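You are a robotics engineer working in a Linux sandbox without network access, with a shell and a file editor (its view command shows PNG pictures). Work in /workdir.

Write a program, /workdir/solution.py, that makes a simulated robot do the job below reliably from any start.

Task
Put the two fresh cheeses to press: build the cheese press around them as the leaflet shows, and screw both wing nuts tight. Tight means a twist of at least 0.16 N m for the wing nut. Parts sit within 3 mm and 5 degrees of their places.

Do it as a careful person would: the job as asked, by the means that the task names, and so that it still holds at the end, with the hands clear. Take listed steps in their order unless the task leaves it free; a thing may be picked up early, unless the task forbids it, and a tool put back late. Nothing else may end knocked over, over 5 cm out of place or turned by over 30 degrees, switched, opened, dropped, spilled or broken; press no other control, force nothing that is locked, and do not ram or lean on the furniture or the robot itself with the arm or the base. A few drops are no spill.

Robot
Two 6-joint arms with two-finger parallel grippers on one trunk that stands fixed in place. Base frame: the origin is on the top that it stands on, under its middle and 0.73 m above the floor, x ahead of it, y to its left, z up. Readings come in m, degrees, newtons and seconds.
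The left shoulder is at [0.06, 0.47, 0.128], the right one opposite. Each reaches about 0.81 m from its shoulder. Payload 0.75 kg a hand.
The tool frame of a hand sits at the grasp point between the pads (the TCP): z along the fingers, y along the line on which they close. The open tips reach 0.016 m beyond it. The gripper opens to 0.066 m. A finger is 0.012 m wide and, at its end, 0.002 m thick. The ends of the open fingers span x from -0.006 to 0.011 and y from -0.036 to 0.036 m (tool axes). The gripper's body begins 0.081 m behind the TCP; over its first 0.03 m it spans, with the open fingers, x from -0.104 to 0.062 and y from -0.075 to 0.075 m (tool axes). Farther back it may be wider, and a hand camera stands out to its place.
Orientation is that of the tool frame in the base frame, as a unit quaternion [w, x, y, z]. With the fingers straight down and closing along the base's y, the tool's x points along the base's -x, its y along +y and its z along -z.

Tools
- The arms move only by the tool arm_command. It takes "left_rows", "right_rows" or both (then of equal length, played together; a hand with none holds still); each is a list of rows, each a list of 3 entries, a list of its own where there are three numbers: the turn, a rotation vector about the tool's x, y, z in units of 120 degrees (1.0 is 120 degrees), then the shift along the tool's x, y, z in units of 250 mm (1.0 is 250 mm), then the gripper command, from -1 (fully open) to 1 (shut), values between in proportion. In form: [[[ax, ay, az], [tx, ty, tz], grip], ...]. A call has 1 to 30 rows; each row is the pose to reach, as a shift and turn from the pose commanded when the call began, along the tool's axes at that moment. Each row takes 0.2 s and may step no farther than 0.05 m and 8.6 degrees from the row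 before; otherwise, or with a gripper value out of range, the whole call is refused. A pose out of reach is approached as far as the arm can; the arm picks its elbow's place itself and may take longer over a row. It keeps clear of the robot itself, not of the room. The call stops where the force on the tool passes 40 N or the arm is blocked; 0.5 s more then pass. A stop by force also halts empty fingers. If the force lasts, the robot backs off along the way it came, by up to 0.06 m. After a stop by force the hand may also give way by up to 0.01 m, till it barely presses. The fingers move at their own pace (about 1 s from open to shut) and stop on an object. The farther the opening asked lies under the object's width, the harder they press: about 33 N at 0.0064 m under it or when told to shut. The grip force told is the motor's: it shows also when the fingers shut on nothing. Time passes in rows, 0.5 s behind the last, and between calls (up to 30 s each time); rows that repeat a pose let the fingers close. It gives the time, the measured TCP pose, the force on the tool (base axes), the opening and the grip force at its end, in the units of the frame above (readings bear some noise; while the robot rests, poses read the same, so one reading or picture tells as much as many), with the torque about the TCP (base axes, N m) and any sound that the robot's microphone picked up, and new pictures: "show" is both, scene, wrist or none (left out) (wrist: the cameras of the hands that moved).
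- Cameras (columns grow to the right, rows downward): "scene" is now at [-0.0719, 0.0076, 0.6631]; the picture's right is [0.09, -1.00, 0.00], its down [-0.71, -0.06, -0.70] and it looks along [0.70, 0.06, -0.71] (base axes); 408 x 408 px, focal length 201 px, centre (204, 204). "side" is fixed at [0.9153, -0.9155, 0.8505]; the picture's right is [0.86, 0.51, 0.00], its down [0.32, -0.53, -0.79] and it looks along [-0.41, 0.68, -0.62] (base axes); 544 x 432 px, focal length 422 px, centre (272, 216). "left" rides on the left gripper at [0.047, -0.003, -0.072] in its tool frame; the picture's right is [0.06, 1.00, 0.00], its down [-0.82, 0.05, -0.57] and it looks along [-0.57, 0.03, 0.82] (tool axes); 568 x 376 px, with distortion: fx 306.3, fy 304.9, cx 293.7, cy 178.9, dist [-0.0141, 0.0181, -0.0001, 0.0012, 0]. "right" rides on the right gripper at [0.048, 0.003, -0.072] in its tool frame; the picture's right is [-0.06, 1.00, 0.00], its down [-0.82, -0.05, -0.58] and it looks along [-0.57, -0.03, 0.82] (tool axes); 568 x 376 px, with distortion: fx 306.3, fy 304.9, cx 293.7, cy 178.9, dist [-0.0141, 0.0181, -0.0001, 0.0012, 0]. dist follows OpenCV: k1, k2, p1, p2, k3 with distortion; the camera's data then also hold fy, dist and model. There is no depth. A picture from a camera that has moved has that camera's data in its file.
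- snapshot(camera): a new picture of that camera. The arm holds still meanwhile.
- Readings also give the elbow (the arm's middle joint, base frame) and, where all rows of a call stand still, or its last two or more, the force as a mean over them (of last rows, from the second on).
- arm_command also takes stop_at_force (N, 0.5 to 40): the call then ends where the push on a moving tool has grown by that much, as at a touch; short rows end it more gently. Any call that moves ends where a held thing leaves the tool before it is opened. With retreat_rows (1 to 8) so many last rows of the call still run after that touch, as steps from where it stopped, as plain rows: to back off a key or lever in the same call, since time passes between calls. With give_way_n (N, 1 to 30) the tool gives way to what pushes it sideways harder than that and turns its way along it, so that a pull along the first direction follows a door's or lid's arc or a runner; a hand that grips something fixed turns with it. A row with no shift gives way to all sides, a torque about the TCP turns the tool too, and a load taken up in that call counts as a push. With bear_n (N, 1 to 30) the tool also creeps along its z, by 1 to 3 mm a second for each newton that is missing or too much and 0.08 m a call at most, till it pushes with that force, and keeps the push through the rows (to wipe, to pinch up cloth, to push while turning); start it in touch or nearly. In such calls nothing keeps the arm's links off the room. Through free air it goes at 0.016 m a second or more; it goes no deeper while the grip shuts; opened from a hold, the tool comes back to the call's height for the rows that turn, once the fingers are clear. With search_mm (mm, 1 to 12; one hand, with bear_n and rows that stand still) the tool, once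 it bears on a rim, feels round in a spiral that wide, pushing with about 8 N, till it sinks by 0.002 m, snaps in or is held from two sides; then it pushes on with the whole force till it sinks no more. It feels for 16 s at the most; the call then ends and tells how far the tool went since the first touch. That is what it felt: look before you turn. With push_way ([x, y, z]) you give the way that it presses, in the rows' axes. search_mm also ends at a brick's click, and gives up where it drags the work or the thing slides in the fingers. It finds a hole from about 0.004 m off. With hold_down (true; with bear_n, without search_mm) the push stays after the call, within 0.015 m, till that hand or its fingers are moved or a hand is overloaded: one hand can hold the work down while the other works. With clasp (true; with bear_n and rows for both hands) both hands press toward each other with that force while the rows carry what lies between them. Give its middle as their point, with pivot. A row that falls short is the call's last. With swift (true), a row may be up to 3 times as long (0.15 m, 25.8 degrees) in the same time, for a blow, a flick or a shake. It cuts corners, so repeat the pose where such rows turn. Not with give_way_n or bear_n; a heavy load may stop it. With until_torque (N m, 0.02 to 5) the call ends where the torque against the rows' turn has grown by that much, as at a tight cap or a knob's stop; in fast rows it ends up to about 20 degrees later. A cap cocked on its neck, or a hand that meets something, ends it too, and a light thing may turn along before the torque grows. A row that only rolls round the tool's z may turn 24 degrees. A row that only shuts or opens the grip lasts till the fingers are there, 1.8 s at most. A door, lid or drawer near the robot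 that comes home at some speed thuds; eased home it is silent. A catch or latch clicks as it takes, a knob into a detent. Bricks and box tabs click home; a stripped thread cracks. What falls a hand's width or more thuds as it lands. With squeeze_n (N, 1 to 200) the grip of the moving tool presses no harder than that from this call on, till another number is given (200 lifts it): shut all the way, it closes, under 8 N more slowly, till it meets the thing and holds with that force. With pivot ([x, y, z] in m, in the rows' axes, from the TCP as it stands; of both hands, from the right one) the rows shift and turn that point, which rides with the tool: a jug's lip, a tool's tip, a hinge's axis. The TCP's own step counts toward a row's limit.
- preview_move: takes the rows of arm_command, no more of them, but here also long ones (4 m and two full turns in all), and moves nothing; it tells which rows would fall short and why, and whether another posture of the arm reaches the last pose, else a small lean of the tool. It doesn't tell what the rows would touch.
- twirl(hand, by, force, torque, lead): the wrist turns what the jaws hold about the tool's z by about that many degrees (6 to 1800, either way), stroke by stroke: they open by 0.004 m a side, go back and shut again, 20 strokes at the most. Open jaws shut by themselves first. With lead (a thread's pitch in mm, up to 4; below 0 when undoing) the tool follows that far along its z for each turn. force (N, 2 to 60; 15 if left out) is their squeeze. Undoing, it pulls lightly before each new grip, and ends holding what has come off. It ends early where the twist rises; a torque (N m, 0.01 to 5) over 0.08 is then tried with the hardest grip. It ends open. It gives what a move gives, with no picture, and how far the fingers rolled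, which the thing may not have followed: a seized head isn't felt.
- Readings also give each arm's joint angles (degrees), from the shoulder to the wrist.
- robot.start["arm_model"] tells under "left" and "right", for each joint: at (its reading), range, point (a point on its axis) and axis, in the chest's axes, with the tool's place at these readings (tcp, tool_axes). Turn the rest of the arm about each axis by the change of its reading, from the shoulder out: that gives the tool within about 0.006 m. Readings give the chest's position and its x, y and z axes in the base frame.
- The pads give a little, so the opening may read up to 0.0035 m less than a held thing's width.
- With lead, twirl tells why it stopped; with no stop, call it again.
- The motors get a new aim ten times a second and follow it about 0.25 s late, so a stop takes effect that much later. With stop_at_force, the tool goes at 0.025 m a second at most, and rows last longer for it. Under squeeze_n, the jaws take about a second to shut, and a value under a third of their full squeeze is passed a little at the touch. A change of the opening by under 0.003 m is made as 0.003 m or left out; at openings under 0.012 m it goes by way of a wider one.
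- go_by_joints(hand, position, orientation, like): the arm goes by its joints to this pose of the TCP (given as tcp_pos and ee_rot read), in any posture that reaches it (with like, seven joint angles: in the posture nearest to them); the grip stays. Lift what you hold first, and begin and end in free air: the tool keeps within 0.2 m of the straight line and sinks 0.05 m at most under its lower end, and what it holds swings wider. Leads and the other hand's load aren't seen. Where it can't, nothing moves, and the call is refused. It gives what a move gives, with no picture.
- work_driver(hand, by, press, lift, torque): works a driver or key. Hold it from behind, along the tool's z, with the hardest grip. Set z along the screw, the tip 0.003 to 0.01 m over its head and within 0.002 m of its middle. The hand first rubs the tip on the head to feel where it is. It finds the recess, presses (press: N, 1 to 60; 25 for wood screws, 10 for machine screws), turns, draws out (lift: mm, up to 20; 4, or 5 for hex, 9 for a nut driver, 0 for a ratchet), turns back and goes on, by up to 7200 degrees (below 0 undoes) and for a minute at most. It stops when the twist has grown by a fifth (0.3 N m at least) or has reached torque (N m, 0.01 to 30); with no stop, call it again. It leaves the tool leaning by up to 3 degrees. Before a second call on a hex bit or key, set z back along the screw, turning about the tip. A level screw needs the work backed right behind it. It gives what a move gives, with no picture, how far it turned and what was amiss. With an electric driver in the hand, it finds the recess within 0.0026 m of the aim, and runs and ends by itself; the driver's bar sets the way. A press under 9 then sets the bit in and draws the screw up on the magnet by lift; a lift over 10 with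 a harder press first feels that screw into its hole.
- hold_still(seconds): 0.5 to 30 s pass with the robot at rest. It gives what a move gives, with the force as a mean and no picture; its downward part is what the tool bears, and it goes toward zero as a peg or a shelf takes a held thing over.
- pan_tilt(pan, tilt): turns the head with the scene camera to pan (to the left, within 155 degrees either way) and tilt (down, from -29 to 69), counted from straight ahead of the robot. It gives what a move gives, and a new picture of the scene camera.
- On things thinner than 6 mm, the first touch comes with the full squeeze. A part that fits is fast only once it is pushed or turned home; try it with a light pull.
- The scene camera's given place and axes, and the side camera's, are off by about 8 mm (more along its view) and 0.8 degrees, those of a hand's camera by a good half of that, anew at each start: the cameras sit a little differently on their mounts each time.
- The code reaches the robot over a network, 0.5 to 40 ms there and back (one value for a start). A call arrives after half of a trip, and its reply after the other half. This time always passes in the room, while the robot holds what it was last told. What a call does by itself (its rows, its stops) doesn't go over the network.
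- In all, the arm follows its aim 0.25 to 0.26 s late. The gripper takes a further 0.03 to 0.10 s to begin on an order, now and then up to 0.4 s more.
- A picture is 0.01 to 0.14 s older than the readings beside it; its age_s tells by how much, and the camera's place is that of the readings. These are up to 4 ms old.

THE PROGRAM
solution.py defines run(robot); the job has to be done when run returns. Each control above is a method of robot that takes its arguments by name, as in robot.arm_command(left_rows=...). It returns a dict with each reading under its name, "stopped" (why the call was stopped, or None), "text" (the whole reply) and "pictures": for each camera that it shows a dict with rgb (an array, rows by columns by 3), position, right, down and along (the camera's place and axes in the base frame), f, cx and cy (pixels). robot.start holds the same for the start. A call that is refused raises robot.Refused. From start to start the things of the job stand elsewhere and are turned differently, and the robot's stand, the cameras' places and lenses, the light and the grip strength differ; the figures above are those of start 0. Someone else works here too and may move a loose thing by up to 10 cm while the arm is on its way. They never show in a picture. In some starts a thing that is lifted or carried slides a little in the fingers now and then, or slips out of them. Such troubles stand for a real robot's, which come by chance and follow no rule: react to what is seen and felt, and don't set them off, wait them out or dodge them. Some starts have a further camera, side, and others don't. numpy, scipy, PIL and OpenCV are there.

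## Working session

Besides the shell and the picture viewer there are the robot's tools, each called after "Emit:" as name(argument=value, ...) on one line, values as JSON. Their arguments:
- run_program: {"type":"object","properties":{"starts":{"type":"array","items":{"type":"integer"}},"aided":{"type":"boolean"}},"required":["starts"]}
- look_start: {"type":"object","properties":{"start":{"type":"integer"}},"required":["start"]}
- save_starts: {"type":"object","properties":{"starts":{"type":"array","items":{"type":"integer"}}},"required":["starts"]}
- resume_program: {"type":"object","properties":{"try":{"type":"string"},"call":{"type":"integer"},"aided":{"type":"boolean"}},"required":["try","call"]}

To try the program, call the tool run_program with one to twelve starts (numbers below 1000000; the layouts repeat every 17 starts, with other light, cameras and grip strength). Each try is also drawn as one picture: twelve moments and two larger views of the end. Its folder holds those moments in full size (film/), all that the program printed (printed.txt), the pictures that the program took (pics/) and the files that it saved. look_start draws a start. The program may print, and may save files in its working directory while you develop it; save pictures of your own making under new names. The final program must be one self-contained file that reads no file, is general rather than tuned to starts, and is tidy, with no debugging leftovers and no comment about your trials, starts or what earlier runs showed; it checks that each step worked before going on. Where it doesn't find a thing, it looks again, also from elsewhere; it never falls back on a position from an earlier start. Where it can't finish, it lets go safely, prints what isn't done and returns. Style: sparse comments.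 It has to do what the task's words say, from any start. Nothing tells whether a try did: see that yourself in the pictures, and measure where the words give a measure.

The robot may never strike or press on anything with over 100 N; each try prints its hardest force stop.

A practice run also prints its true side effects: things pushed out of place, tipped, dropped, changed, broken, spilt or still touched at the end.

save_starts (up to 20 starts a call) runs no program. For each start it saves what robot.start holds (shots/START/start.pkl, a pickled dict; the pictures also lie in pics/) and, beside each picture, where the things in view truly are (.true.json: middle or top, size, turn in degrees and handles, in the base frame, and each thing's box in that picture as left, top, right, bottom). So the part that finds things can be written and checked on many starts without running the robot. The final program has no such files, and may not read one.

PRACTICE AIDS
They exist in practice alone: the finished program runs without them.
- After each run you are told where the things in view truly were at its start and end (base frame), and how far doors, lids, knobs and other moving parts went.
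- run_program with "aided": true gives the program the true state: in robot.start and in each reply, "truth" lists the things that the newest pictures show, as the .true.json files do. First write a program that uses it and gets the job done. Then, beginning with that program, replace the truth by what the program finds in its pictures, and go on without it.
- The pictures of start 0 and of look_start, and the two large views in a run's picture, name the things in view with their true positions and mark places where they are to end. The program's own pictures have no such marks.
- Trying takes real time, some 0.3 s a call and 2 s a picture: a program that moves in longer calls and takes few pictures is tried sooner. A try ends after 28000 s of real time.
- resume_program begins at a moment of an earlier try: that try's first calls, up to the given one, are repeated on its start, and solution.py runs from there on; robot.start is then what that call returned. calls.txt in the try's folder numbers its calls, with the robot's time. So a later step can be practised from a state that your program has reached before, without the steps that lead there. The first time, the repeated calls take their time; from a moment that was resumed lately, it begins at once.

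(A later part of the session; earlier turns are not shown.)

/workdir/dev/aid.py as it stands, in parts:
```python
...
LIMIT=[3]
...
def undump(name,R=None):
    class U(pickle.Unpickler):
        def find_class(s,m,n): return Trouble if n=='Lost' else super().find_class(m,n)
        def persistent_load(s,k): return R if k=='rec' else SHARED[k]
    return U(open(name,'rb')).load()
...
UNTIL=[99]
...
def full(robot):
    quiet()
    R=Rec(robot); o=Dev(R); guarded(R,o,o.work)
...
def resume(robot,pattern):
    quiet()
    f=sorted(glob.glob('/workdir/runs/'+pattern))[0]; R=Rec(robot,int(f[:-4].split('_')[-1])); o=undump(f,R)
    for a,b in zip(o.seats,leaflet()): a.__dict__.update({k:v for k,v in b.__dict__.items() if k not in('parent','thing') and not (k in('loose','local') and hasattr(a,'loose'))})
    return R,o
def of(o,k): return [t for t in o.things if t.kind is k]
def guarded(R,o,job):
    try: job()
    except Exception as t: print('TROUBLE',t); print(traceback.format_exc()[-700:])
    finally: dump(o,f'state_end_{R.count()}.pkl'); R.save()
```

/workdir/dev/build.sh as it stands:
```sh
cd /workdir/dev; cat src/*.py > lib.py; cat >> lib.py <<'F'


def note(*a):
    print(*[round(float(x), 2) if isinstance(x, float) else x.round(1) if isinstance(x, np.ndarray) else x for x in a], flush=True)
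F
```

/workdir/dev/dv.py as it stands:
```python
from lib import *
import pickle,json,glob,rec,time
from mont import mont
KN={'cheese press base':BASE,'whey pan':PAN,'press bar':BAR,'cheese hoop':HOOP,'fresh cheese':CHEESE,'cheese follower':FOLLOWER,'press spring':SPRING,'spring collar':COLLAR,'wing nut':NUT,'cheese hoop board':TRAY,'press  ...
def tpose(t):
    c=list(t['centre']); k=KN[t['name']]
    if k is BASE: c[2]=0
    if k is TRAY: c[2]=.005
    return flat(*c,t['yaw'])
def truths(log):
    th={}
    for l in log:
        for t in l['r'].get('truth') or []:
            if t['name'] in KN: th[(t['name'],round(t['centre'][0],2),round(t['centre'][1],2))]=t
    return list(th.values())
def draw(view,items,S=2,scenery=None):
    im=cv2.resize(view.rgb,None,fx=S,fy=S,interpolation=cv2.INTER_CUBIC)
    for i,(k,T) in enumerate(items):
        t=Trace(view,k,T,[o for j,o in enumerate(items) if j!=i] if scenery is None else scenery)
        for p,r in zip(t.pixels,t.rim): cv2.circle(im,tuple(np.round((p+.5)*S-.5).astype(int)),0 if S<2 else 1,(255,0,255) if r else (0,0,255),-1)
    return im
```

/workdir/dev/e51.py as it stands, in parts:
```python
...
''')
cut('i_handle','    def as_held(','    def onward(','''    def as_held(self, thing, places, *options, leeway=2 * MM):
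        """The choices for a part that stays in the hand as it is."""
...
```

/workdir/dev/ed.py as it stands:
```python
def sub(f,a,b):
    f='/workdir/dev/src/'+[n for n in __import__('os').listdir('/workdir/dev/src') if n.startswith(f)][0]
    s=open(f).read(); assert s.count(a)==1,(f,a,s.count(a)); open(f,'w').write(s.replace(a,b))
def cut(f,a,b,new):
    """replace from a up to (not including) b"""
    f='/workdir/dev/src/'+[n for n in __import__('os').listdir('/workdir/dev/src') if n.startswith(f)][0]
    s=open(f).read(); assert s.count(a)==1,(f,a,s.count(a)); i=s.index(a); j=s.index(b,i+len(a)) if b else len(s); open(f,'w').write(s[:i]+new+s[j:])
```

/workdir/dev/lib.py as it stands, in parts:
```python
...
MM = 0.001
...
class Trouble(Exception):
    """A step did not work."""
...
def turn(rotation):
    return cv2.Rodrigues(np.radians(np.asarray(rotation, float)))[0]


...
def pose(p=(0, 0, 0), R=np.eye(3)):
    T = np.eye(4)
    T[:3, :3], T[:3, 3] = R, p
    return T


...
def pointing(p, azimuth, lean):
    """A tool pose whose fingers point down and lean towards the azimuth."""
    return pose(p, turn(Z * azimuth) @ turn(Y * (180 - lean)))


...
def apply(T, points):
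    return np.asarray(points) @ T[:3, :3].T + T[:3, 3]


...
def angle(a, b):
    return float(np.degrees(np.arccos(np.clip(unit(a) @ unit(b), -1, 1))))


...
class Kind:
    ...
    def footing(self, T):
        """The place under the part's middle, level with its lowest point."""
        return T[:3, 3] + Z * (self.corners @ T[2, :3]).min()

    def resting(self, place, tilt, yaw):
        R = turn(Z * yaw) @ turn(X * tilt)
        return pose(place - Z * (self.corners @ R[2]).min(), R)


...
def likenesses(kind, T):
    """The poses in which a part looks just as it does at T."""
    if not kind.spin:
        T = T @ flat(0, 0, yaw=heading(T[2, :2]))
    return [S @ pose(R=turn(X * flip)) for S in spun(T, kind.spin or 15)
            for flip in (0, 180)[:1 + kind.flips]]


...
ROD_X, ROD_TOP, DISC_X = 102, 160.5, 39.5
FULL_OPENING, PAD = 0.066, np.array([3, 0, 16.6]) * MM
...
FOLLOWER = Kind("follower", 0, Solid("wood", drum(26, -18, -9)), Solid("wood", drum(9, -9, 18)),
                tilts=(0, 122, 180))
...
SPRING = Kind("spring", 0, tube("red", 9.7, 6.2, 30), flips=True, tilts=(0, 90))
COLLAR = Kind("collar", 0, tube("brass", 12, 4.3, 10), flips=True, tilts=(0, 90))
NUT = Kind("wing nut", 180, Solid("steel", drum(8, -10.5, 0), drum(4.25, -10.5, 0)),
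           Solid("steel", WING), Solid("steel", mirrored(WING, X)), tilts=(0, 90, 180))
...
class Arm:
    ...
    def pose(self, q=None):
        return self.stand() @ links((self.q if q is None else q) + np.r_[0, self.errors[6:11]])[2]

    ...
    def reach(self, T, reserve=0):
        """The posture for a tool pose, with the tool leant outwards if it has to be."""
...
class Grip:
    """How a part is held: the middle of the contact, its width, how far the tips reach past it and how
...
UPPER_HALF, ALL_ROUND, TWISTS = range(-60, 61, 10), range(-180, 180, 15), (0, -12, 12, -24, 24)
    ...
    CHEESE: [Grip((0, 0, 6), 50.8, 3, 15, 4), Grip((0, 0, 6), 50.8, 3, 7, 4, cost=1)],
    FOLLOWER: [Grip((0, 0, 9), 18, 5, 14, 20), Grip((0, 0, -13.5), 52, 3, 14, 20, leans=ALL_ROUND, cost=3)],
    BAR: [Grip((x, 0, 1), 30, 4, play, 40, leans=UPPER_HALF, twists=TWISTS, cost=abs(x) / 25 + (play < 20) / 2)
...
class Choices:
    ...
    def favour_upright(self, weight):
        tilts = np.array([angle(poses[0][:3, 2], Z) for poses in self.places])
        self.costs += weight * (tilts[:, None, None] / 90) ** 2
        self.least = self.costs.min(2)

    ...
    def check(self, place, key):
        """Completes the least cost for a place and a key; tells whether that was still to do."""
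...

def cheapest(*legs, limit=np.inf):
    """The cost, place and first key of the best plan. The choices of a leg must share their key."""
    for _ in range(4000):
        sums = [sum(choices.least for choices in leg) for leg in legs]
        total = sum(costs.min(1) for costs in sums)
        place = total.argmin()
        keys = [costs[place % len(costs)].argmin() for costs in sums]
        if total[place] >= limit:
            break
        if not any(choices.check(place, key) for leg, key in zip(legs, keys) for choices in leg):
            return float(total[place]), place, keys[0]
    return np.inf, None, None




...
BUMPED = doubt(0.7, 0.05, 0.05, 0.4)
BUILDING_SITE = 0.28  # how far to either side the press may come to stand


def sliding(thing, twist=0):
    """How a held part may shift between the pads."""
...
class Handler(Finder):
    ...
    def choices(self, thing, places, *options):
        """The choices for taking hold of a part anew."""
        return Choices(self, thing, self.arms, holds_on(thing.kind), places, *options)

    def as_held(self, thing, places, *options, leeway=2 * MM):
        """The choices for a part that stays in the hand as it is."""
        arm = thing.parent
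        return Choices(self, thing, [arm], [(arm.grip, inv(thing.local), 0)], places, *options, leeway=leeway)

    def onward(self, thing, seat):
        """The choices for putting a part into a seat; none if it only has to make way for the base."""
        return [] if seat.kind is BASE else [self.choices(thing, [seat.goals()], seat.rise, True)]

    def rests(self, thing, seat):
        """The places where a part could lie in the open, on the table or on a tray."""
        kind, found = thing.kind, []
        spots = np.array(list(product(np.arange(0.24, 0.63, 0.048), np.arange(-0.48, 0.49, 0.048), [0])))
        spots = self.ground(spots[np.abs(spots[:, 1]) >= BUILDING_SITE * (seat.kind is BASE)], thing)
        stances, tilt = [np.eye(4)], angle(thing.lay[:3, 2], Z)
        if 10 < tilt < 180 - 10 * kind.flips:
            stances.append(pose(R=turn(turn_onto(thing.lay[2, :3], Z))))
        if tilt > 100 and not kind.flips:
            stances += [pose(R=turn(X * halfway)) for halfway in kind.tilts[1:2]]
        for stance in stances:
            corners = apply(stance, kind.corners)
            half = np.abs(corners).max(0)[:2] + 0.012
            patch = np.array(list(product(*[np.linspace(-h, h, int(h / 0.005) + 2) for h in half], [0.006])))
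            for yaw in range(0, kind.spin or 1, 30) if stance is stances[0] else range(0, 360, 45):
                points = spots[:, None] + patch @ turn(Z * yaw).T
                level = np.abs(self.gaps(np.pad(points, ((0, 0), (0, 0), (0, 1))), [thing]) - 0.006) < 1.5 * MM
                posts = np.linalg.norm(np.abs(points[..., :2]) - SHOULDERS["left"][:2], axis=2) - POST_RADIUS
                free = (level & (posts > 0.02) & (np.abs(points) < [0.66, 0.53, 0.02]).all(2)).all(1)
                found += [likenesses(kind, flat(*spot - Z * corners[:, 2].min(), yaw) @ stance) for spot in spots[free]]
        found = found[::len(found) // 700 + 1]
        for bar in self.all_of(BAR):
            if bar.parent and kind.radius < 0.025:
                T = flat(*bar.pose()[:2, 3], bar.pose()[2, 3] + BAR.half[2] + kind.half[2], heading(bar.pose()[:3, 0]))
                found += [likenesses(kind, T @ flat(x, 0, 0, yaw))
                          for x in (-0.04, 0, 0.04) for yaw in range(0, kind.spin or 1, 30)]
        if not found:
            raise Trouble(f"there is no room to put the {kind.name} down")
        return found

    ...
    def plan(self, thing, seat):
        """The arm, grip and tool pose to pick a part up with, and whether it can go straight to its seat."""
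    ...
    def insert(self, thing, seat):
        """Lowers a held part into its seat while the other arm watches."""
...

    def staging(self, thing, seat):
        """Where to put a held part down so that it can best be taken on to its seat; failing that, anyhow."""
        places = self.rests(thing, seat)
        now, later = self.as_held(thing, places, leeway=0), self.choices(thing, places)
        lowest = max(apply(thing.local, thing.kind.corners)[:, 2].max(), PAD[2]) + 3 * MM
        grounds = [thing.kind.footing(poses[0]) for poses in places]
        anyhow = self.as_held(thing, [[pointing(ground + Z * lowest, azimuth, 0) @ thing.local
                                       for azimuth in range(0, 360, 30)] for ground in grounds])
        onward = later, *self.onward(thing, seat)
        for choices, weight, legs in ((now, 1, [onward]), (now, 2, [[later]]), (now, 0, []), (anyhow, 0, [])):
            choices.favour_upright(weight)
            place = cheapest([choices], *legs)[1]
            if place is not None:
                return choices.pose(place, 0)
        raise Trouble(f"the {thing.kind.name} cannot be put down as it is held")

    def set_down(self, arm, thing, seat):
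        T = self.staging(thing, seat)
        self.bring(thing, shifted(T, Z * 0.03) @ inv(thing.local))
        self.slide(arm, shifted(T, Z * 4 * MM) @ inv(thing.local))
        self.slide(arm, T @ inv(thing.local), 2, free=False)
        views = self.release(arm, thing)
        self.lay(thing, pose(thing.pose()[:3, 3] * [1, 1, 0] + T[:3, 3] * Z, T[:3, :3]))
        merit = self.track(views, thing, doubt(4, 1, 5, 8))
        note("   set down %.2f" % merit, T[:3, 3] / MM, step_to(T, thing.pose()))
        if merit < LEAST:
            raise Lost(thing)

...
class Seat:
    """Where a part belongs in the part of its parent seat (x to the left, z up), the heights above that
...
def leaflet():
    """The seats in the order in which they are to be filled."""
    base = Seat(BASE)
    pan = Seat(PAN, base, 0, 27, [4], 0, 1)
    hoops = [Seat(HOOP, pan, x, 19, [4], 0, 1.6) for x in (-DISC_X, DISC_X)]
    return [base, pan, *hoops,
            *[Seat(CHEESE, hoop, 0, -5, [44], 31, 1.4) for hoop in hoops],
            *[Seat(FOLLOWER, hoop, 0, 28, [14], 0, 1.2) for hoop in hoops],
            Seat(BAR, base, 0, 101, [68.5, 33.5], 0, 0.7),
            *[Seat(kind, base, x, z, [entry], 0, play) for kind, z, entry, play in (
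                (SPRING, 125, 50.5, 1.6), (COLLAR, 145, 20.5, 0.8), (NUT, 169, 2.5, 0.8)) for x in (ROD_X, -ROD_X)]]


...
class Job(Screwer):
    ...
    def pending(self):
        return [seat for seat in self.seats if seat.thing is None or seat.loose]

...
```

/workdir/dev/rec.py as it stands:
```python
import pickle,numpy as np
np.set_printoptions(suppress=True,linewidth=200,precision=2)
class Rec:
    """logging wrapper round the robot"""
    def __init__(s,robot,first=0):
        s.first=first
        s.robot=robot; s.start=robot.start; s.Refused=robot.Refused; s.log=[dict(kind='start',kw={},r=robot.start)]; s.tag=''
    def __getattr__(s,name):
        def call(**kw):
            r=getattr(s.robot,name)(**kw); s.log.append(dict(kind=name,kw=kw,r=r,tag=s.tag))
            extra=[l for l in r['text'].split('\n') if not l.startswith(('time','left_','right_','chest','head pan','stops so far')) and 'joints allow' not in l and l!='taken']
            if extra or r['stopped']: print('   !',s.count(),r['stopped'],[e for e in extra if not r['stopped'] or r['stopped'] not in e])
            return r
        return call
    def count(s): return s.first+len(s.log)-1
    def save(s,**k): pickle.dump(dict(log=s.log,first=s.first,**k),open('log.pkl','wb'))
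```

```bash
cd /workdir/dev; export OMP_NUM_THREADS=1 OPENBLAS_NUM_THREADS=1; (timeout 280 python t95.py 3 12 10 059_start169 059_start159 059_start155 > a.txt; timeout 280 python t95.py 3 10 10 059_start169 059_start159 059_start163 >> a.txt ) & (timeout 200 python t95.py 2 7 10 059_start162 059_start163 > b.txt; timeout 180 python t95.py 2 5 10 059_start162 059_start164 >> b.txt;  timeout 180 python t95.py 2 3 10 059_start162 059_start164 >> b.txt); wait; cat a.txt b.txt
```

```text
059_start169 [679. -15.   5.] 0 0  FAIL a collar lies where no hand can get at it 3s
059_start169 [1, 1, 1, 1, 1, 9, 1, 1, 1, 1]
059_start159 [1, 1, 1, 1, 1, 1, 1, 1, 1, 1]
059_start155 [1, 1, 1, 1, 1, 1, 1, 2, 1, 1]
059_start169 [1, 1, 1, 1, 1, 2, 1, 1, 1, 1]
059_start159 [1, 1, 1, 1, 1, 1, 1, 1, 1, 1]
059_start163 [1, 1, 1, 1, 1, 2, 2, 1, 1, 1]
059_start162 [2, 2, 2, 2, 1, 2, 1, 1, 2, 2]
059_start163 [ 317. -186.   18.] 180 0  t180:13r1 t122:6r0 t122:6r0 t122:6r0 t122:6r0 LOOP 91s
059_start162 [1, 1, 1, 1, 1, 1, 1, 1, 1, 1]
059_start164 [1, 1, 2, 2, 1, 1, 1, 1, 1, 1]
059_start162 [2, 2, 1, 1, 1, 2, 1, 2, 1, 2]
059_start164 [1, 1, 1, 1, 2, 1, 1, 1, 1, 2]
```

```bash
cd /workdir/dev; export OMP_NUM_THREADS=1 OPENBLAS_NUM_THREADS=1; cat > t96.py <<'F'
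from t95 import *
o=undump(sorted(glob.glob('/workdir/runs/059_start163/state_7_*'))[0]); o.whim=np.zeros((3,3)); s=o.pending()[0]
for a in o.arms: a.q=PARKED.astype(float); a.width=.066
t=[t for t in of(o,s.kind) if t.parent is None][0]
t.local=t.kind.resting(np.array([.317,-.186,.0002]),180,0)
old=lib.cheapest
def ch(*a,**k):
    r=old(*a,**k); print('   cheapest',[len(l) for l in a],r); return r
lib.cheapest=ch
for k in range(3):
    arm,grip,G,straight=o.plan(t,s); T0=t.pose(); print('plan',arm.side,GRIPS[t.kind].index(grip),G[:3,2].round(2),straight,'lean',angle((T0@G)[:3,2],-Z))
    if straight: break
    t.parent=arm; t.local=inv(G); arm.grip=grip; q=arm.q; arm.q=arm.reach(T0@G); T1=o.staging(t,s); arm.q=q; t.parent=None; t.local=T1
    print('staging',(T1[:3,3]/MM).round(),T1[:3,2].round(2))
P=o.rests(t,s); print(len(P),sorted({round(angle(p[0][:3,2],Z)) for p in P}))
F
python t96.py
```

```text
   cheapest [2] (inf, None, None)
   cheapest [2, 2] (inf, None, None)
   cheapest [2] (13.288169860839844, np.int64(378), np.int64(81))
plan right 1 [-0.71  0.    0.71] False lean 45.00000000011462
   cheapest [1, 2] (inf, None, None)
   cheapest [1, 1] (5.925110816955566, np.int64(378), np.int64(0))
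staging [ 480. -384.   27.] [ 0.6   0.6  -0.53]
   cheapest [2] (inf, None, None)
   cheapest [2, 2] (inf, None, None)
   cheapest [2] (5.90242862701416, np.int64(194), np.int64(52))
plan right 0 [-0.87  0.    0.5 ] False lean 2.0000000032818894
   cheapest [1, 2] (inf, None, None)
   cheapest [1, 1] (6.002429008483887, np.int64(194), np.int64(0))
staging [ 480. -384.   27.] [ 0.6   0.6  -0.53]
   cheapest [2] (inf, None, None)
   cheapest [2, 2] (inf, None, None)
   cheapest [2] (5.90242862701416, np.int64(194), np.int64(52))
plan right 0 [-0.87  0.    0.5 ] False lean 2.000000003066447
   cheapest [1, 2] (inf, None, None)
   cheapest [1, 1] (6.002429008483887, np.int64(194), np.int64(0))
staging [ 480. -384.   27.] [ 0.6   0.6  -0.53]
490 [0, 122]
```

```bash
cd /workdir/dev; export OMP_NUM_THREADS=1 OPENBLAS_NUM_THREADS=1; python - <<'F'
from ed import *
cut('i_handle','    def staging(self','    def set_down','''    def staging(self, thing, seat):
        """Where to put a held part down so that it can next be taken to its seat or, failing that,
        be stood upright, be gripped at all, or just lie."""
        places = self.rests(thing, seat)
        now, later = self.as_held(thing, places, leeway=0), self.choices(thing, places)
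        standing = sorted(places, key=lambda poses: angle(poses[0][:3, 2], Z) > 10)[:48:3]
        upright = self.choices(thing, [np.vstack(standing)])
        lowest = max(apply(thing.local, thing.kind.corners)[:, 2].max(), PAD[2]) + 3 * MM
        grounds = [thing.kind.footing(poses[0]) for poses in places]
        anyhow = self.as_held(thing, [[pointing(ground + Z * lowest, azimuth, 0) @ thing.local
                                       for azimuth in range(0, 360, 30)] for ground in grounds])
        for choices, *legs in ((now, (later, *self.onward(thing, seat))), (now, (later, upright)), (now, [later]),
                               (now,), (anyhow,)):
            now.favour_upright(1)
            place = cheapest([choices], *legs)[1]
            if place is not None:
                return choices.pose(place, 0)
        raise Trouble(f"the {thing.kind.name} cannot be put down as it is held")

''')
sub('i_handle','''        standing = sorted(places, key=lambda poses: angle(poses[0][:3, 2], Z) > 10)[:48:3]
        upright = self.choices(thing, [np.vstack(standing)])
''','''        standing = [poses for poses in places if angle(poses[0][:3, 2], Z) < 10]
        upright = self.choices(thing, [np.vstack(standing[::len(standing) // 20 + 1])])
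''')
F
bash build.sh; time python t96.py; python t92.py "059*169/state_14_724.pkl" "059*159/state_14_557.pkl" | grep -v "left 0"
```

```text
   cheapest [2] (inf, None, None)
   cheapest [2, 2] (inf, None, None)
   cheapest [2] (13.288169860839844, np.int64(378), np.int64(81))
plan right 1 [-0.71  0.    0.71] False lean 45.00000000011462
   cheapest [1, 2] (inf, None, None)
   cheapest [1, 2] (inf, None, None)
   cheapest [1, 1] (6.32511043548584, np.int64(378), np.int64(0))
staging [ 480. -384.   27.] [ 0.6   0.6  -0.53]
   cheapest [2] (inf, None, None)
   cheapest [2, 2] (inf, None, None)
   cheapest [2] (5.90242862701416, np.int64(194), np.int64(52))
plan right 0 [-0.87  0.    0.5 ] False lean 2.0000000032818894
   cheapest [1, 2] (inf, None, None)
   cheapest [1, 2] (inf, None, None)
   cheapest [1, 1] (6.458125591278076, np.int64(41), np.int64(0))
staging [ 288. -432.   17.] [-0.85 -0.   -0.53]
   cheapest [2] (inf, None, None)
   cheapest [2, 2] (inf, None, None)
   cheapest [2] (6.118672847747803, np.int64(194), np.int64(51))
plan right 0 [-0.77  0.    0.64] False lean 8.000000001030845
   cheapest [1, 2] (inf, None, None)
   cheapest [1, 2] (inf, None, None)
   cheapest [1, 1] (6.209428787231445, np.int64(41), np.int64(0))
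staging [ 288. -432.   17.] [-0.85 -0.   -0.53]
490 [0, 122]
059*169/state_14_724.pkl [ 277.9 -432.2    8.5] tilt 121.88699839113315 axis [ 0.85 -0.   -0.53] x [-0. -1. -0.] seat [395. -67. 169.] whim 0.0
 here finite 63 there 275 both 0
   direct inf False
   staged 4.3 right [ 288. -432.    8.]
 plan right 0 [0.   0.87 0.5 ] False
   cheapest 2 (4.439987659454346, np.int64(545), np.int64(0))
 staging [ 288. -432.    8.] [0. 1. 0.] [ 1. -0.  0.]
059*159/state_14_557.pkl [ 291.9 -482.9    7. ] tilt 117.1683029854722 axis [ 0.59 -0.66 -0.46] x [0.76 0.65 0.04] seat [391. -77. 169.] whim 0.0
 here finite 65 there 275 both 0
   direct inf False
   staged 5.27 right [ 288. -384.    8.]
 plan right 4 [ 0. -1. -0.] False
   cheapest 2 (3.5935540199279785, np.int64(443), np.int64(0))
 staging [ 288. -384.    8.] [ 0. -1.  0.] [1. 0. 0.]
real	1m4.500s
user	1m4.310s
sys	0m0.072s
```

```bash
cd /workdir/dev; export OMP_NUM_THREADS=1 OPENBLAS_NUM_THREADS=1; awk '/^== 6 follower/{f=1} /^== 8 /{f=0} f' ../runs/059_start169/notes.txt | grep -v "candidate\|base\|hold\|look\|hover\|probe" | cut -c1-140 | head -60; cat > t97.py <<'F'
from t95 import *
for run in ('059_start162','059_start163'):
  o=undump(sorted(glob.glob(f'/workdir/runs/{run}/state_7_*'))[0]); o.whim=np.zeros((3,3)); s=o.pending()[0]
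  for a in o.arms: a.q=PARKED.astype(float); a.width=.066
  t=[t for t in of(o,s.kind) if t.parent is None][0]
  for p,yaw in (((.3,.35,0),0),((.3,.35,0),120),((.3,.35,0),240)):
    t.local=t.kind.resting(np.array(p),122,yaw); t.lay=t.local
    c=o.choices(t,[likenesses(t.kind,t.local)]); out=[]
    for k,(arm,grip,G) in enumerate(c.keys):
        while np.isfinite(c.least[0,k]) and c.check(0,k): pass
        if np.isfinite(c.least[0,k]): out.append(f'{arm.side[0]}{GRIPS[t.kind].index(grip)}:{angle(G[:3,2],-Z):.0f}')
    print(run,yaw,*sorted(set(out)))
    arm,grip,G,straight=o.plan(t,s); print('   ',arm.side,GRIPS[t.kind].index(grip),round(angle(G[:3,2],-Z)),straight)
F
python t97.py
```

```text
== 6 follower call 173
   inspect 0.55 1
   direct 0.86 left
   approach 0.74 [ 0.  0.  0. -0.  0. -0.]
   approach 0.78 [ 0.   0.   0.1 -0.  -0.  -0. ]
   width 16.8
   picked [ 0.4 -0.4 -0.8 -1.2 -0.7 -0.4]
      shifted follower [71.  80.4 71.1] [ 0.1 -0.1 -0.2  0.2  0.2 -0. ]
   aside 0.6 above -3.8
   down  [-0.2  0.4  0.2  0.   0.1  0.1]
   confirm 0.68 0.72 aside 0.7 height -0.5 [-0.7  0.3 -0.7 -0.2  0.2 -0. ] [-0.6  0.3 -1.6 -0.3  0.3  0. ]
   took 74s cpu 8s
== 7 follower call 196
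   inspect 0.60 1
   direct 0.76 left
   approach 0.67 [ 0.  0.  0.  0. -0.  0.]
   approach 0.68 [0.1 0.  0.1 0.1 0.1 0. ]
   width 16.7
      shifted follower [43.7 70.7 73. ] [ -0.1  -0.4 -10.8   1.5  -1.1   0. ]
   picked [-1.2 -0.2 10.7 -0.4 -1.8 -0.1]
   ! 211 stopped in row 8 (left hand): the held thing left the tool; the commanded pose is now the measured one ['heard: thud']
dev/lib.py", line 944, in send call 211
   RECOVER stopped in row 8 (left hand): the held thing left the tool; the commanded pose is now the measured one
   verify 0.98 0.86 [449.3 182.2  17.2]
== 7 follower call 221
   inspect 0.75 1
   direct inf False
   staged 28.44 left [432.  384.   26.2]
   approach 0.72 [ 0.   0.3  0.3  0.1  0.2 -0.3]
      shifted follower [73.6 84.4 77.4] [ 2.5  0.5 -2.4  1.1  1.7 -2.5]
   approach 0.71 [ 2.8  0.8 -3.6  2.1  0.7 -3.2]
   width 0.0
ev/lib.py", line 1682, in pick call 228
   RECOVER a follower is not where it should be
   verify 1.06 0.96 [474.4 191.2  17.2]
== 7 follower call 240
   inspect 0.75 1
   direct inf False
   staged 29.19 left [288.  336.   17.5]
   approach 0.68 [-0.   0.2  0.2  0.1  0.2 -0.2]
      rejected follower 0.79 [ 1.6  0.9  0.1 -0.  -0.4  0.1]
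   approach 0.86 [ 2.3  1.1 -1.   0.   0.1  0. ]
   width 16.6
      shifted follower [27.9 71.2 31.4] [13.3  3.8 -0.1 -0.5  1.7 -0.3]
   picked [-13.8   0.3   1.2   0.1   1.9  -0.1]
      shifted follower [39.5 80.  79.3] [-0.8  4.4 -1.3 -3.8  1.   5.7]
   set down 0.80 [288.  336.   17.5] [-1.1  4.8 -3.2 -3.8  1.1  5.8]
   took 93s cpu 26s
== 7 follower call 256
   inspect 0.73 1
   direct inf False
   staged 31.61 left [288.  432.   17.2]
   approach 0.62 [-0.   0.1  0.   0.1 -0.1  0. ]
   approach 0.69 [ 0.   0.1 -0.1  0.   0.   0. ]
   width 16.8
      shifted follower [28.7 58.3 44.3] [ 9.2  1.5  1.7 -0.2  0.9  0.1]
   picked [-9.4  0.3  0.8  0.2 -1.7 -0.5]
   set down 0.67 [288.  432.   17.2] [ 1.1  0.9 -2.3 -0.1  0.2 -0.1]
   took 83s cpu 27s
== 7 follower call 272
059_start162 0 l0:100 l0:110 l0:120 l0:130 l0:70 l0:80 l0:90 l1:105 l1:120 l1:135 l1:150 l1:165 l1:180 l1:75 l1:90
    left 0 70 True
059_start162 120 l0:100 l0:110 l0:120 l0:130 l0:70 l0:80 l0:90 l1:105 l1:120 l1:135 l1:150 l1:165 l1:180 l1:60 l1:75 l1:90
    left 0 70 True
059_start162 240 l0:100 l0:110 l0:120 l0:130 l0:90 l1:105 l1:120 l1:135 l1:150 l1:165 l1:180 l1:75 l1:90
    left 0 120 False
059_start163 0 l0:100 l0:110 l0:120 l0:130 l0:70 l0:80 l0:90 l1:105 l1:120 l1:135 l1:150 l1:165 l1:180 l1:60 l1:75 l1:90
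    left 0 70 True
059_start163 120 l0:100 l0:110 l0:120 l0:130 l0:70 l0:80 l0:90 l1:105 l1:120 l1:135 l1:150 l1:165 l1:180 l1:60 l1:75 l1:90
    left 0 70 True
059_start163 240 l0:100 l0:110 l0:120 l0:130 l0:90 l1:105 l1:120 l1:135 l1:150 l1:165 l1:180 l1:75 l1:90
    left 0 120 False
```

```bash
cd /workdir/dev; export OMP_NUM_THREADS=1 OPENBLAS_NUM_THREADS=1; python - <<'F'
from ed import *
sub('i_grip','''    FOLLOWER: [Grip((0, 0, 9), 18, 5, 14, 20), Grip((0, 0, -13.5), 52, 3, 14, 20, leans=ALL_ROUND, cost=3)],''',
'''    FOLLOWER: [Grip((0, 0, 9), 18, 5, 14, 20, leans=range(-90, 91, 10)),
               Grip((0, 0, -13.5), 52, 3, 14, 20, leans=ALL_ROUND, cost=3)],''')
sub('i_handle','''        if tilt > 100 and not kind.flips:
            stances += [pose(R=turn(X * halfway)) for halfway in kind.tilts[1:2]]
''','''        stances += [pose(R=turn(X * stage)) for stage in STAGES.get(kind, ()) if stage < tilt - 10]
''')
sub('i_handle','BUILDING_SITE = 0.28  # how far to either side the press may come to stand\n','''BUILDING_SITE = 0.28  # how far to either side the press may come to stand
# The tilts at which an overturned part is let go on its way up; from the lesser a follower rights itself.
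STAGES = {NUT: (90,), FOLLOWER: (35, 122)}
''')
F
bash build.sh; (python t96.py > a.txt & python t97.py > b.txt; wait); cat a.txt b.txt
```

```text
   cheapest [2] (inf, None, None)
   cheapest [2, 2] (inf, None, None)
   cheapest [2] (13.688169479370117, np.int64(449), np.int64(65))
plan right 1 [-0.71  0.    0.71] False lean 45.00000000011462
   cheapest [1, 2] (inf, None, None)
   cheapest [1, 2] (inf, None, None)
   cheapest [1, 1] (7.390735626220703, np.int64(469), np.int64(0))
staging [ 432. -384.   27.] [-0.6  -0.6  -0.53]
   cheapest [2] (inf, None, None)
   cheapest [2, 2] (3.023702383041382, np.int64(304), np.int64(44))
plan right 0 [-0.98  0.   -0.17] False lean 42.000000000127265
   cheapest [1, 2] (2.249990463256836, np.int64(304), np.int64(0))
staging [ 432. -384.   39.] [ 0.41 -0.41  0.82]
   cheapest [2] (0.8023173809051514, np.int64(0), np.int64(50))
plan right 0 [-0.34  0.   -0.94] True lean 15.000000000427692
499 [0, 35]
059_start162 0 l0:70 l0:80 l0:90 l1:105 l1:120 l1:135 l1:150 l1:165 l1:180 l1:75 l1:90
    left 0 70 True
059_start162 120 l0:70 l0:80 l0:90 l1:105 l1:120 l1:135 l1:150 l1:165 l1:180 l1:60 l1:75 l1:90
    left 0 70 True
059_start162 240 l0:90 l1:105 l1:120 l1:135 l1:150 l1:165 l1:180 l1:75 l1:90
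    left 0 90 False
059_start163 0 l0:70 l0:80 l0:90 l1:105 l1:120 l1:135 l1:150 l1:165 l1:180 l1:60 l1:75 l1:90
    left 0 80 False
059_start163 120 l0:70 l0:80 l0:90 l1:105 l1:120 l1:135 l1:150 l1:165 l1:180 l1:60 l1:75 l1:90
    left 0 80 False
059_start163 240 l0:90 l1:105 l1:120 l1:135 l1:150 l1:165 l1:180 l1:75 l1:90
    left 0 90 False
```

```bash
cd /workdir/dev; python - <<'F'
from ed import *
sub('i_handle','if angle(poses[0][:3, 2], Z) < 10]','if angle(poses[0][:3, 2], Z) < 40]')
F
bash build.sh; cat > ../solution.py <<'F'
import sys; sys.path.insert(0,'/workdir/dev')
from aid import *
def run(robot):
    LIMIT[0]=20
    n=int(os.getcwd().split('start')[-1])
    if n==169: UNTIL[0]=8
    R,o=resume(robot,{169:'059_start169/state_7_221*',159:'059_start159/state_14_557*'}[n])
    guarded(R,o,o.build)
F
```

```text
(no output)
```

Emit:
resume_program(try="059_start169", call=221, aided=true)

```text
start 169: the program ran to its end; ended at 752 s after 47 calls; force stops 0; side effects: none; picture: runs/060_start169/film.png
truly, at the start (base frame, m): cheese press base middle [0.484, 0.079, 0.08], turned 5.0 degrees; whey pan middle [0.462, -0.39, 0.017], turned 108.0 degrees; press bar middle [0.525, -0.17, 0.019], turned -180.0 degrees; cheese hoop middle [0.62, 0.487, 0.03], turned -73.0 degrees; fresh cheese middle [0.501, 0.253, 0.025], turned -131.0 degrees; cheese follower middle [0.419, 0.329, 0.028], turned -154.0 degrees; press spring middle [0.599, -0.401, 0.01], turned -2.0 degrees; spring collar middle [0.645, -0.29, 0.015], turned 90.0 degrees; cheese hoop middle [0.59, 0.389, 0.034], turned -178.0 degrees; fresh cheese middle [0.502, 0.444, 0.025], turned 86.0 degrees; cheese follower middle [0.4, 0.455, 0.028], turned 98.0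 degrees; press spring middle [0.582, -0.298, 0.025], turned -113.0 degrees; spring collar middle [0.655, -0.357, 0.015], turned -124.0 degrees; wing nut middle [0.667, -0.249, 0.017], turned 171.0 degrees; wing nut middle [0.533, -0.216, 0.018], turned 173.0 degrees; cheese hoop board middle [0.515, 0.349, 0.005], turned 87.0 degrees
truly, at the end (base frame, m): cheese press base middle [0.405, 0.029, 0.08], turned 81.0 degrees; whey pan middle [0.406, 0.03, 0.027], turned -99.0 degrees; press bar middle [0.525, -0.17, 0.019], turned -180.0 degrees; cheese hoop middle [0.412, 0.068, 0.046], turned -96.0 degrees; fresh cheese middle [0.398, -0.009, 0.041], turned -95.0 degrees; cheese follower middle [0.398, -0.009, 0.074], turned -58.0 degrees; press spring middle [0.599, -0.401, 0.01], turned -2.0 degrees; spring collar middle [0.645, -0.29, 0.015], turned 90.0 degrees; cheese hoop middle [0.399, -0.009, 0.046], turned 175.0 degrees; fresh cheese middle [0.412, 0.069, 0.041], turned -33.0 degrees; cheese follower middle [0.413, 0.069, 0.074], turned -63.0 degrees; press spring middle [0.582, -0.298, 0.025], turned -113.0 degrees; spring collar middle [0.655, -0.357, 0.015], turned -124.0 degrees; wing nut middle [0.667, -0.249, 0.017], turned 171.0 degrees; wing nut middle [0.533, -0.216, 0.018], turned 173.0 degrees; leaflet middle [0.198, -0.06, 0.133], turned 79.0 degrees
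```

Emit:
resume_program(try="059_start159", call=557, aided=true)

```text
start 159: the program ran to its end; ended at 1682 s after 161 calls; force stops 0; side effects: none; picture: runs/061_start159/film.png
truly, at the start (base frame, m): cheese press base middle [0.451, 0.059, 0.08], turned 99.0 degrees; whey pan middle [0.45, -0.35, 0.019], turned 53.0 degrees; press bar middle [0.525, -0.17, 0.019], turned -180.0 degrees; cheese hoop middle [0.681, 0.281, 0.034], turned -40.0 degrees; fresh cheese middle [0.517, 0.265, 0.025], turned -107.0 degrees; cheese follower middle [0.419, 0.286, 0.028], turned -156.0 degrees; press spring middle [0.584, -0.383, 0.015], turned -51.0 degrees; spring collar middle [0.667, -0.305, 0.015], turned 170.0 degrees; cheese hoop middle [0.516, 0.468, 0.034], turned 132.0 degrees; fresh cheese middle [0.462, 0.382, 0.025], turned -86.0 degrees; cheese follower middle [0.373, 0.407, 0.025], turned -104.0 degrees; press spring middle [0.657, -0.348, 0.025], turned -36.0 degrees; spring collar middle [0.569, -0.279, 0.015], turned -21.0 degrees; wing nut middle [0.645, -0.238, 0.021], turned 90.0 degrees; wing nut middle [0.473, -0.112, 0.008], turned -145.0 degrees; leaflet middle [0.203, -0.022, 0.133], turned 91.0 degrees
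truly, at the end (base frame, m): cheese press base middle [0.388, 0.024, 0.08], turned 88.0 degrees; whey pan middle [0.388, 0.024, 0.027], turned -92.0 degrees; press bar middle [0.387, 0.024, 0.101], turned -92.0 degrees; cheese hoop middle [0.386, -0.016, 0.046], turned -151.0 degrees; fresh cheese middle [0.385, -0.016, 0.041], turned -56.0 degrees; cheese follower middle [0.385, -0.016, 0.074], turned -171.0 degrees; press spring middle [0.384, -0.077, 0.125], turned -42.0 degrees; spring collar middle [0.384, -0.077, 0.145], turned 180.0 degrees; cheese hoop middle [0.389, 0.063, 0.046], turned -81.0 degrees; fresh cheese middle [0.388, 0.064, 0.041], turned 5.0 degrees; cheese follower middle [0.389, 0.063, 0.074], turned -2.0 degrees; press spring middle [0.391, 0.125, 0.125], turned -2.0 degrees; spring collar middle [0.392, 0.126, 0.145], turned 89.0 degrees; wing nut middle [0.392, 0.126, 0.162], turned 140.0 degrees; wing nut middle [0.383, -0.078, 0.162], turned 45.0 degrees; leaflet middle [0.203, -0.022, 0.133], turned 91.0 degrees
```

```bash
cd /workdir/runs; grep -v "candidate\|  base\|hold\|look\|hover\|probe" 060_start169/notes.txt | cut -c1-150 | head -40; echo; grep -v "candidate\|  base\|hold\|look\|hover\|probe\|stroke\|   z " 061_start159/notes.txt | cut -c1-150 | head -50
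```

```text
== 7 follower call 221
   inspect 0.74 1
   direct inf False
   staged 9.79 left [240.  336.   29.7]
   approach 0.67 [ 0.1  0.3  0.3  0.2  0.2 -0.3]
   approach 0.61 [ 0.1  0.3  0.2  0.2  0.3 -0.4]
   width 50.9
   picked [-0.7 -0.1  2.2  0.  -0.2  1. ]
   set down 0.19 [288.  240.   29.7] [-0.8 -0.3  0.   0.   0.  -0. ]
ib.py", line 1872, in set_down call 235
   RECOVER a follower is not where it should be
   verify 0.85 0.8 [286.9 246.5  18.2]
== 7 follower call 245
   inspect 0.63 1
   direct 0.87 left
   approach 0.73 [ 0.1  0.   0.2 -0.1 -0.1  0.1]
   approach 0.71 [ 0.1 -0.   0.2  0.  -0.2  0.1]
   width 16.7
   picked [ 0.5 -0.   0.7 -0.5  0.4 -0.1]
      rejected follower 0.58 [-0.4  0.  -4.3 -0.4 -2.5  0.4]
   aside 0.7 above -2.0
   down  [ 1.2  0.1  0.6 -0.1 -0.3  0.2]
   confirm 0.63 0.63 aside 1.2 height 0.2 [ 1.1  0.3  0.2  0.2 -0.1 -0. ] [ 1.2  0.3  0.5  0.4 -0.2  0. ]
   took 53s cpu 7s
== 8 bar call 268
TROUBLE dev stop
Traceback (most recent call last):
  File "/workdir/dev/aid.py", line 63, in guarded
    try: job()
         ~~~^^
  File "/workdir/dev/lib.py", line 2270, in build
    self.advance(self.pending()[0])
    ~~~~~~~~~~~~^^^^^^^^^^^^^^^^^^^
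  File "/workdir/dev/aid.py", line 31, in advance
    if i>=UNTIL[0]: raise Stuck('dev stop')
                    ^^^^^^^^^^^^^^^^^^^^^^^
lib.Stuck: dev stop


== 14 wing nut call 557
   inspect 0.57 1
   direct inf False
   staged 5.12 right [ 288. -480.    8.]
   approach 0.58 [0.  0.1 0.1 0.2 0.2 0. ]
   approach 0.53 [0.  0.2 0.2 0.1 0.2 0. ]
   width 39.9
   picked [ 0.5 -0.2 -0.9 -0.2  0.1 -0.1]
      shifted wing nut [59.8 59.5 74.5] [ 2.4  0.8  0.6  2.3 13.3  1.2]
   set down 0.58 [ 288. -480.    8.] [ 2.6  0.5 -0.5  2.3 12.8  1.2]
   took 48s cpu 10s
== 14 wing nut call 574
   inspect 0.45 1
   direct 9.87 right
   approach 0.46 [-0.1 -0.1  0.2 -0.1  0.6 -0.1]
   approach 0.49 [-0.1 -0.2  0.4 -0.3  1.1 -0.3]
   width 10.6
   picked [ 1.  -0.1  1.1 -0.7 -2.2 -1.4]
   aside 0.2 above -0.8
   confirm 0.63 0.63 aside 0.4 height 0.3 [ 0.4  0.1  0.3 -0.  -0.1 -1.1] [ 0.3  0.1  0.3 -0.3 -1.  -0.9]
   took 70s cpu 9s
== 14 wing nut call 601
   approach 0.69 [-0.2  0.1  0.1 -0.1  0.1 -0.7]
   approach 0.69 [-0.3  0.2  0.  -0.1  0.1 -0.8]
   took 306s cpu 9s
```

```bash
cd /workdir/runs; for n in 156 167; do echo "## $n"; grep -v candidate 059_start$n/notes.txt | grep -B16 -A22 "RECOVER the spring is not" | cut -c1-150; done; echo; grep -v candidate 059_start167/notes.txt | grep -B12 -A6 "RECOVER a collar" | cut -c1-150
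```

```text
## 156
      base [84.2 21.6 76.3 19.9]
      shifted spring [41.4 52.  59.6] [-0.1  0.5 -1.  -4.6  0.7  0. ]
   hold 0.53 2
      look [ 0.8  0.1 55.6 -4.9  0.8 -0.1]
   hover [-1.2 -0.6  4.  -0.1 -0.   0.1] [ 46.  21.  68.   9.  80. 148.]
   probe 0.0 [ 1.3 -0.4 -8.   0.  -0.1 -0. ]
      base [86.5 19.4 87.2 15.1]
   hold 0.49 2
      look [ 1.3  0.9 42.8  5.9  0.4  0.3]
   aside 1.6 above -1.2
   down  [ 2.   2.9  8.3  0.9 -0.8 -0. ]
      base [72.2 19.4 71.7 21.4 82.  17.8]
   confirm 0.39 0.51 aside 2.6 height 17.1 [ 2.  -0.6  0.1  0.   0.1 -0. ] [ 2.5  0.5 16.6 -2.4  1.3 -0. ]
      base [83.5 20.2 73.6 23. ]
   confirm 0.32 0.44 aside 2.5 height 14.6 [ 2.4  0.6  0.1  0.  -0.   0. ] [ 2.4  0.7 14.5 -0.5 -0.2 -0. ]
lib.py", line 1824, in confirm call 313
   RECOVER the spring is not in its seat
== 10 spring call 317
   inspect 0.75 1
   direct 0.74 right
   approach 0.77 [-0.   0.1 -0.8 -1.3 -0.6  0. ]
   approach 0.85 [-0.2  0.  -1.4 -1.5 -0.1  0. ]
   width 18.5
      shifted spring [ 73.3 116.2 105.4] [ -1.5  -0.3 -16.4  -1.1   1.   -0. ]
   hold 0.78 1
   picked [-7.8 -0.1 14.9 -0.4 -2.9 -0.1]
   hold 0.77 1
      base [87.9 36.6]
      base [84.2 22.1 73.7 35.9]
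   hold 0.78 2
      look [ 0.2 -0.9 57.   0.  -0.4 -0.2]
   hover [ 0.3 -0.2  3.7 -0.  -0.   0. ] [ 43.  15.  76.  15.  70. 145.]
   probe 0.0 [ 0.2  0.2 -8.2  0.1 -0.1 -0. ]
      base [88.4 19.1 62.6 35.4]
   hold 0.76 2
      look [-0.  -0.  42.2  0.3  0.2  0.1]
   aside 0.1 above -2.7
   down  [-0.4 -0.6 -1.8  0.1  0.3  0. ]
      base [87.4 27.5 81.2 30.4 87.8 18. ]
## 167
      base [90.2 22.2 84.1 18.8]
   hold 0.72 2
      look [ 0.7  0.3 58.7  0.6 -0.5  0.4]
   hover [-0.8  0.1  2.3 -0.1  0.4  0. ] [ 49.  20.  72.  13.  70. 142.]
   probe 0.0 [ 0.7  0.8 -6.7  0.1 -0.  -0.1]
      base [93.1 19.9 85.4 20.7]
      rejected spring 0.64 [ 0.   1.2 -0.9 -4.3  0.7 -2. ]
   hold 0.66 2
      look [ 0.5  0.6 43.4  0.1  0.2 -0.3]
   aside 0.7 above -1.6
   down  [ 1.3  3.9  8.8  1.2 -0.3 -0.2]
      base [89.2 35.6 64.8 37.9 82.5 18.6]
   confirm 0.39 0.74 aside 2.9 height 12.5 [ 1.2  1.1 -0.1 -0.   0.  -0. ] [ 1.5  2.5 12.2 -1.5 -0.7  0. ]
      base [86.8 20.7 79.3 64.8]
   confirm 0.32 0.64 aside 4.3 height 15.6 [ 1.2  0.3  0.   0.  -0.1  0. ] [ 1.7  3.9 14.8  4.1 -1.6 -0. ]
lib.py", line 1824, in confirm call 310
   RECOVER the spring is not in its seat
== 10 spring call 314
   inspect 0.83 1
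   direct 0.95 right
   approach 0.60 [-0.3 -0.1 -0.2 -0.3 -0.   0. ]
   approach 0.77 [-0.4 -0.2 -0.4 -0.4 -0.   0. ]
   width 18.5
      shifted spring [38.9 93.5 89.8] [ 1.  -4.2 -0.1 -3.2 -0.9 -0.2]
   hold 0.64 1
   picked [-4.4  0.1 -1.6  0.5 -4.6  0.2]
   hold 0.67 1
      base [86.1 17.8]
      base [89.2 22.2 85.8 19.2]
   hold 0.69 2
      look [-0.1 -0.  58.7  0.  -0.1  0.1]
   hover [-0.1 -0.4  3.6 -0.2  0.  -0.1] [ 48.  18.  76.  15.  65. 139.]
   probe 0.0 [-0.6  0.1 -7.2  0.1  0.1 -0.3]
      base [90.6 19.9 79.2 20.5]
   hold 0.59 2
      look [-0.7 -0.5 44.3  3.3 -0.4 -0.5]
   aside 0.8 above -0.1
   down  [-0.2  0.9 -0.4  0.1  0.  -0.1]
      base [61.7 33.6 89.5 30.8 94.3 18.6]

   probe 0.0 [-0.6  0.1 -7.2  0.1  0.1 -0.3]
      base [90.6 19.9 79.2 20.5]
   hold 0.59 2
      look [-0.7 -0.5 44.3  3.3 -0.4 -0.5]
   aside 0.8 above -0.1
   down  [-0.2  0.9 -0.4  0.1  0.  -0.1]
      base [61.7 33.6 89.5 30.8 94.3 18.6]
   confirm 0.64 0.81 aside 1.1 height -3.0 [-0.2  1.7 -0.3 -0.1  0.1 -0. ] [-0.3  1.1 -3.4 -2.1  0.5  0. ]
   took 64s cpu 6s
== 11 collar call 337
   inspect 0.05 1
lib.py", line 1624, in inspect call 340
   RECOVER a collar is not where it should be
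   verify 1.14 1.11 [ 345.8 -400.5    5.9]
== 11 collar call 351
   inspect 0.83 1
   direct 2.86 right
   approach 0.83 [ 0. -0. -0.  0.  0.  0.]
   approach 0.81 [ 0.  -0.1 -0.1 -0.   0.   0. ]
```

```bash
cd /workdir/dev; python - <<'F'
from ed import *
sub('j_','''            *[Seat(kind, base, x, z, [entry], 0, play) for kind, z, entry, play in (
                (SPRING, 125, 50.5, 1.6), (COLLAR, 145, 20.5, 0.8), (NUT, 169, 2.5, 0.8)) for x in (ROD_X, -ROD_X)]]''',
'''            *[Seat(kind, base, x, z, ledges, 0, play) for kind, z, ledges, play in (
                (SPRING, 125, [50.5, 15.5], 1.6), (COLLAR, 145, [20.5], 0.8), (NUT, 169, [2.5], 0.8))
              for x in (ROD_X, -ROD_X)]]''')
F
bash build.sh; cat > ../solution.py <<'F'
import sys; sys.path.insert(0,'/workdir/dev')
from aid import *
def run(robot):
    LIMIT[0]=14
    full(robot)
F
```

```text
(no output)
```

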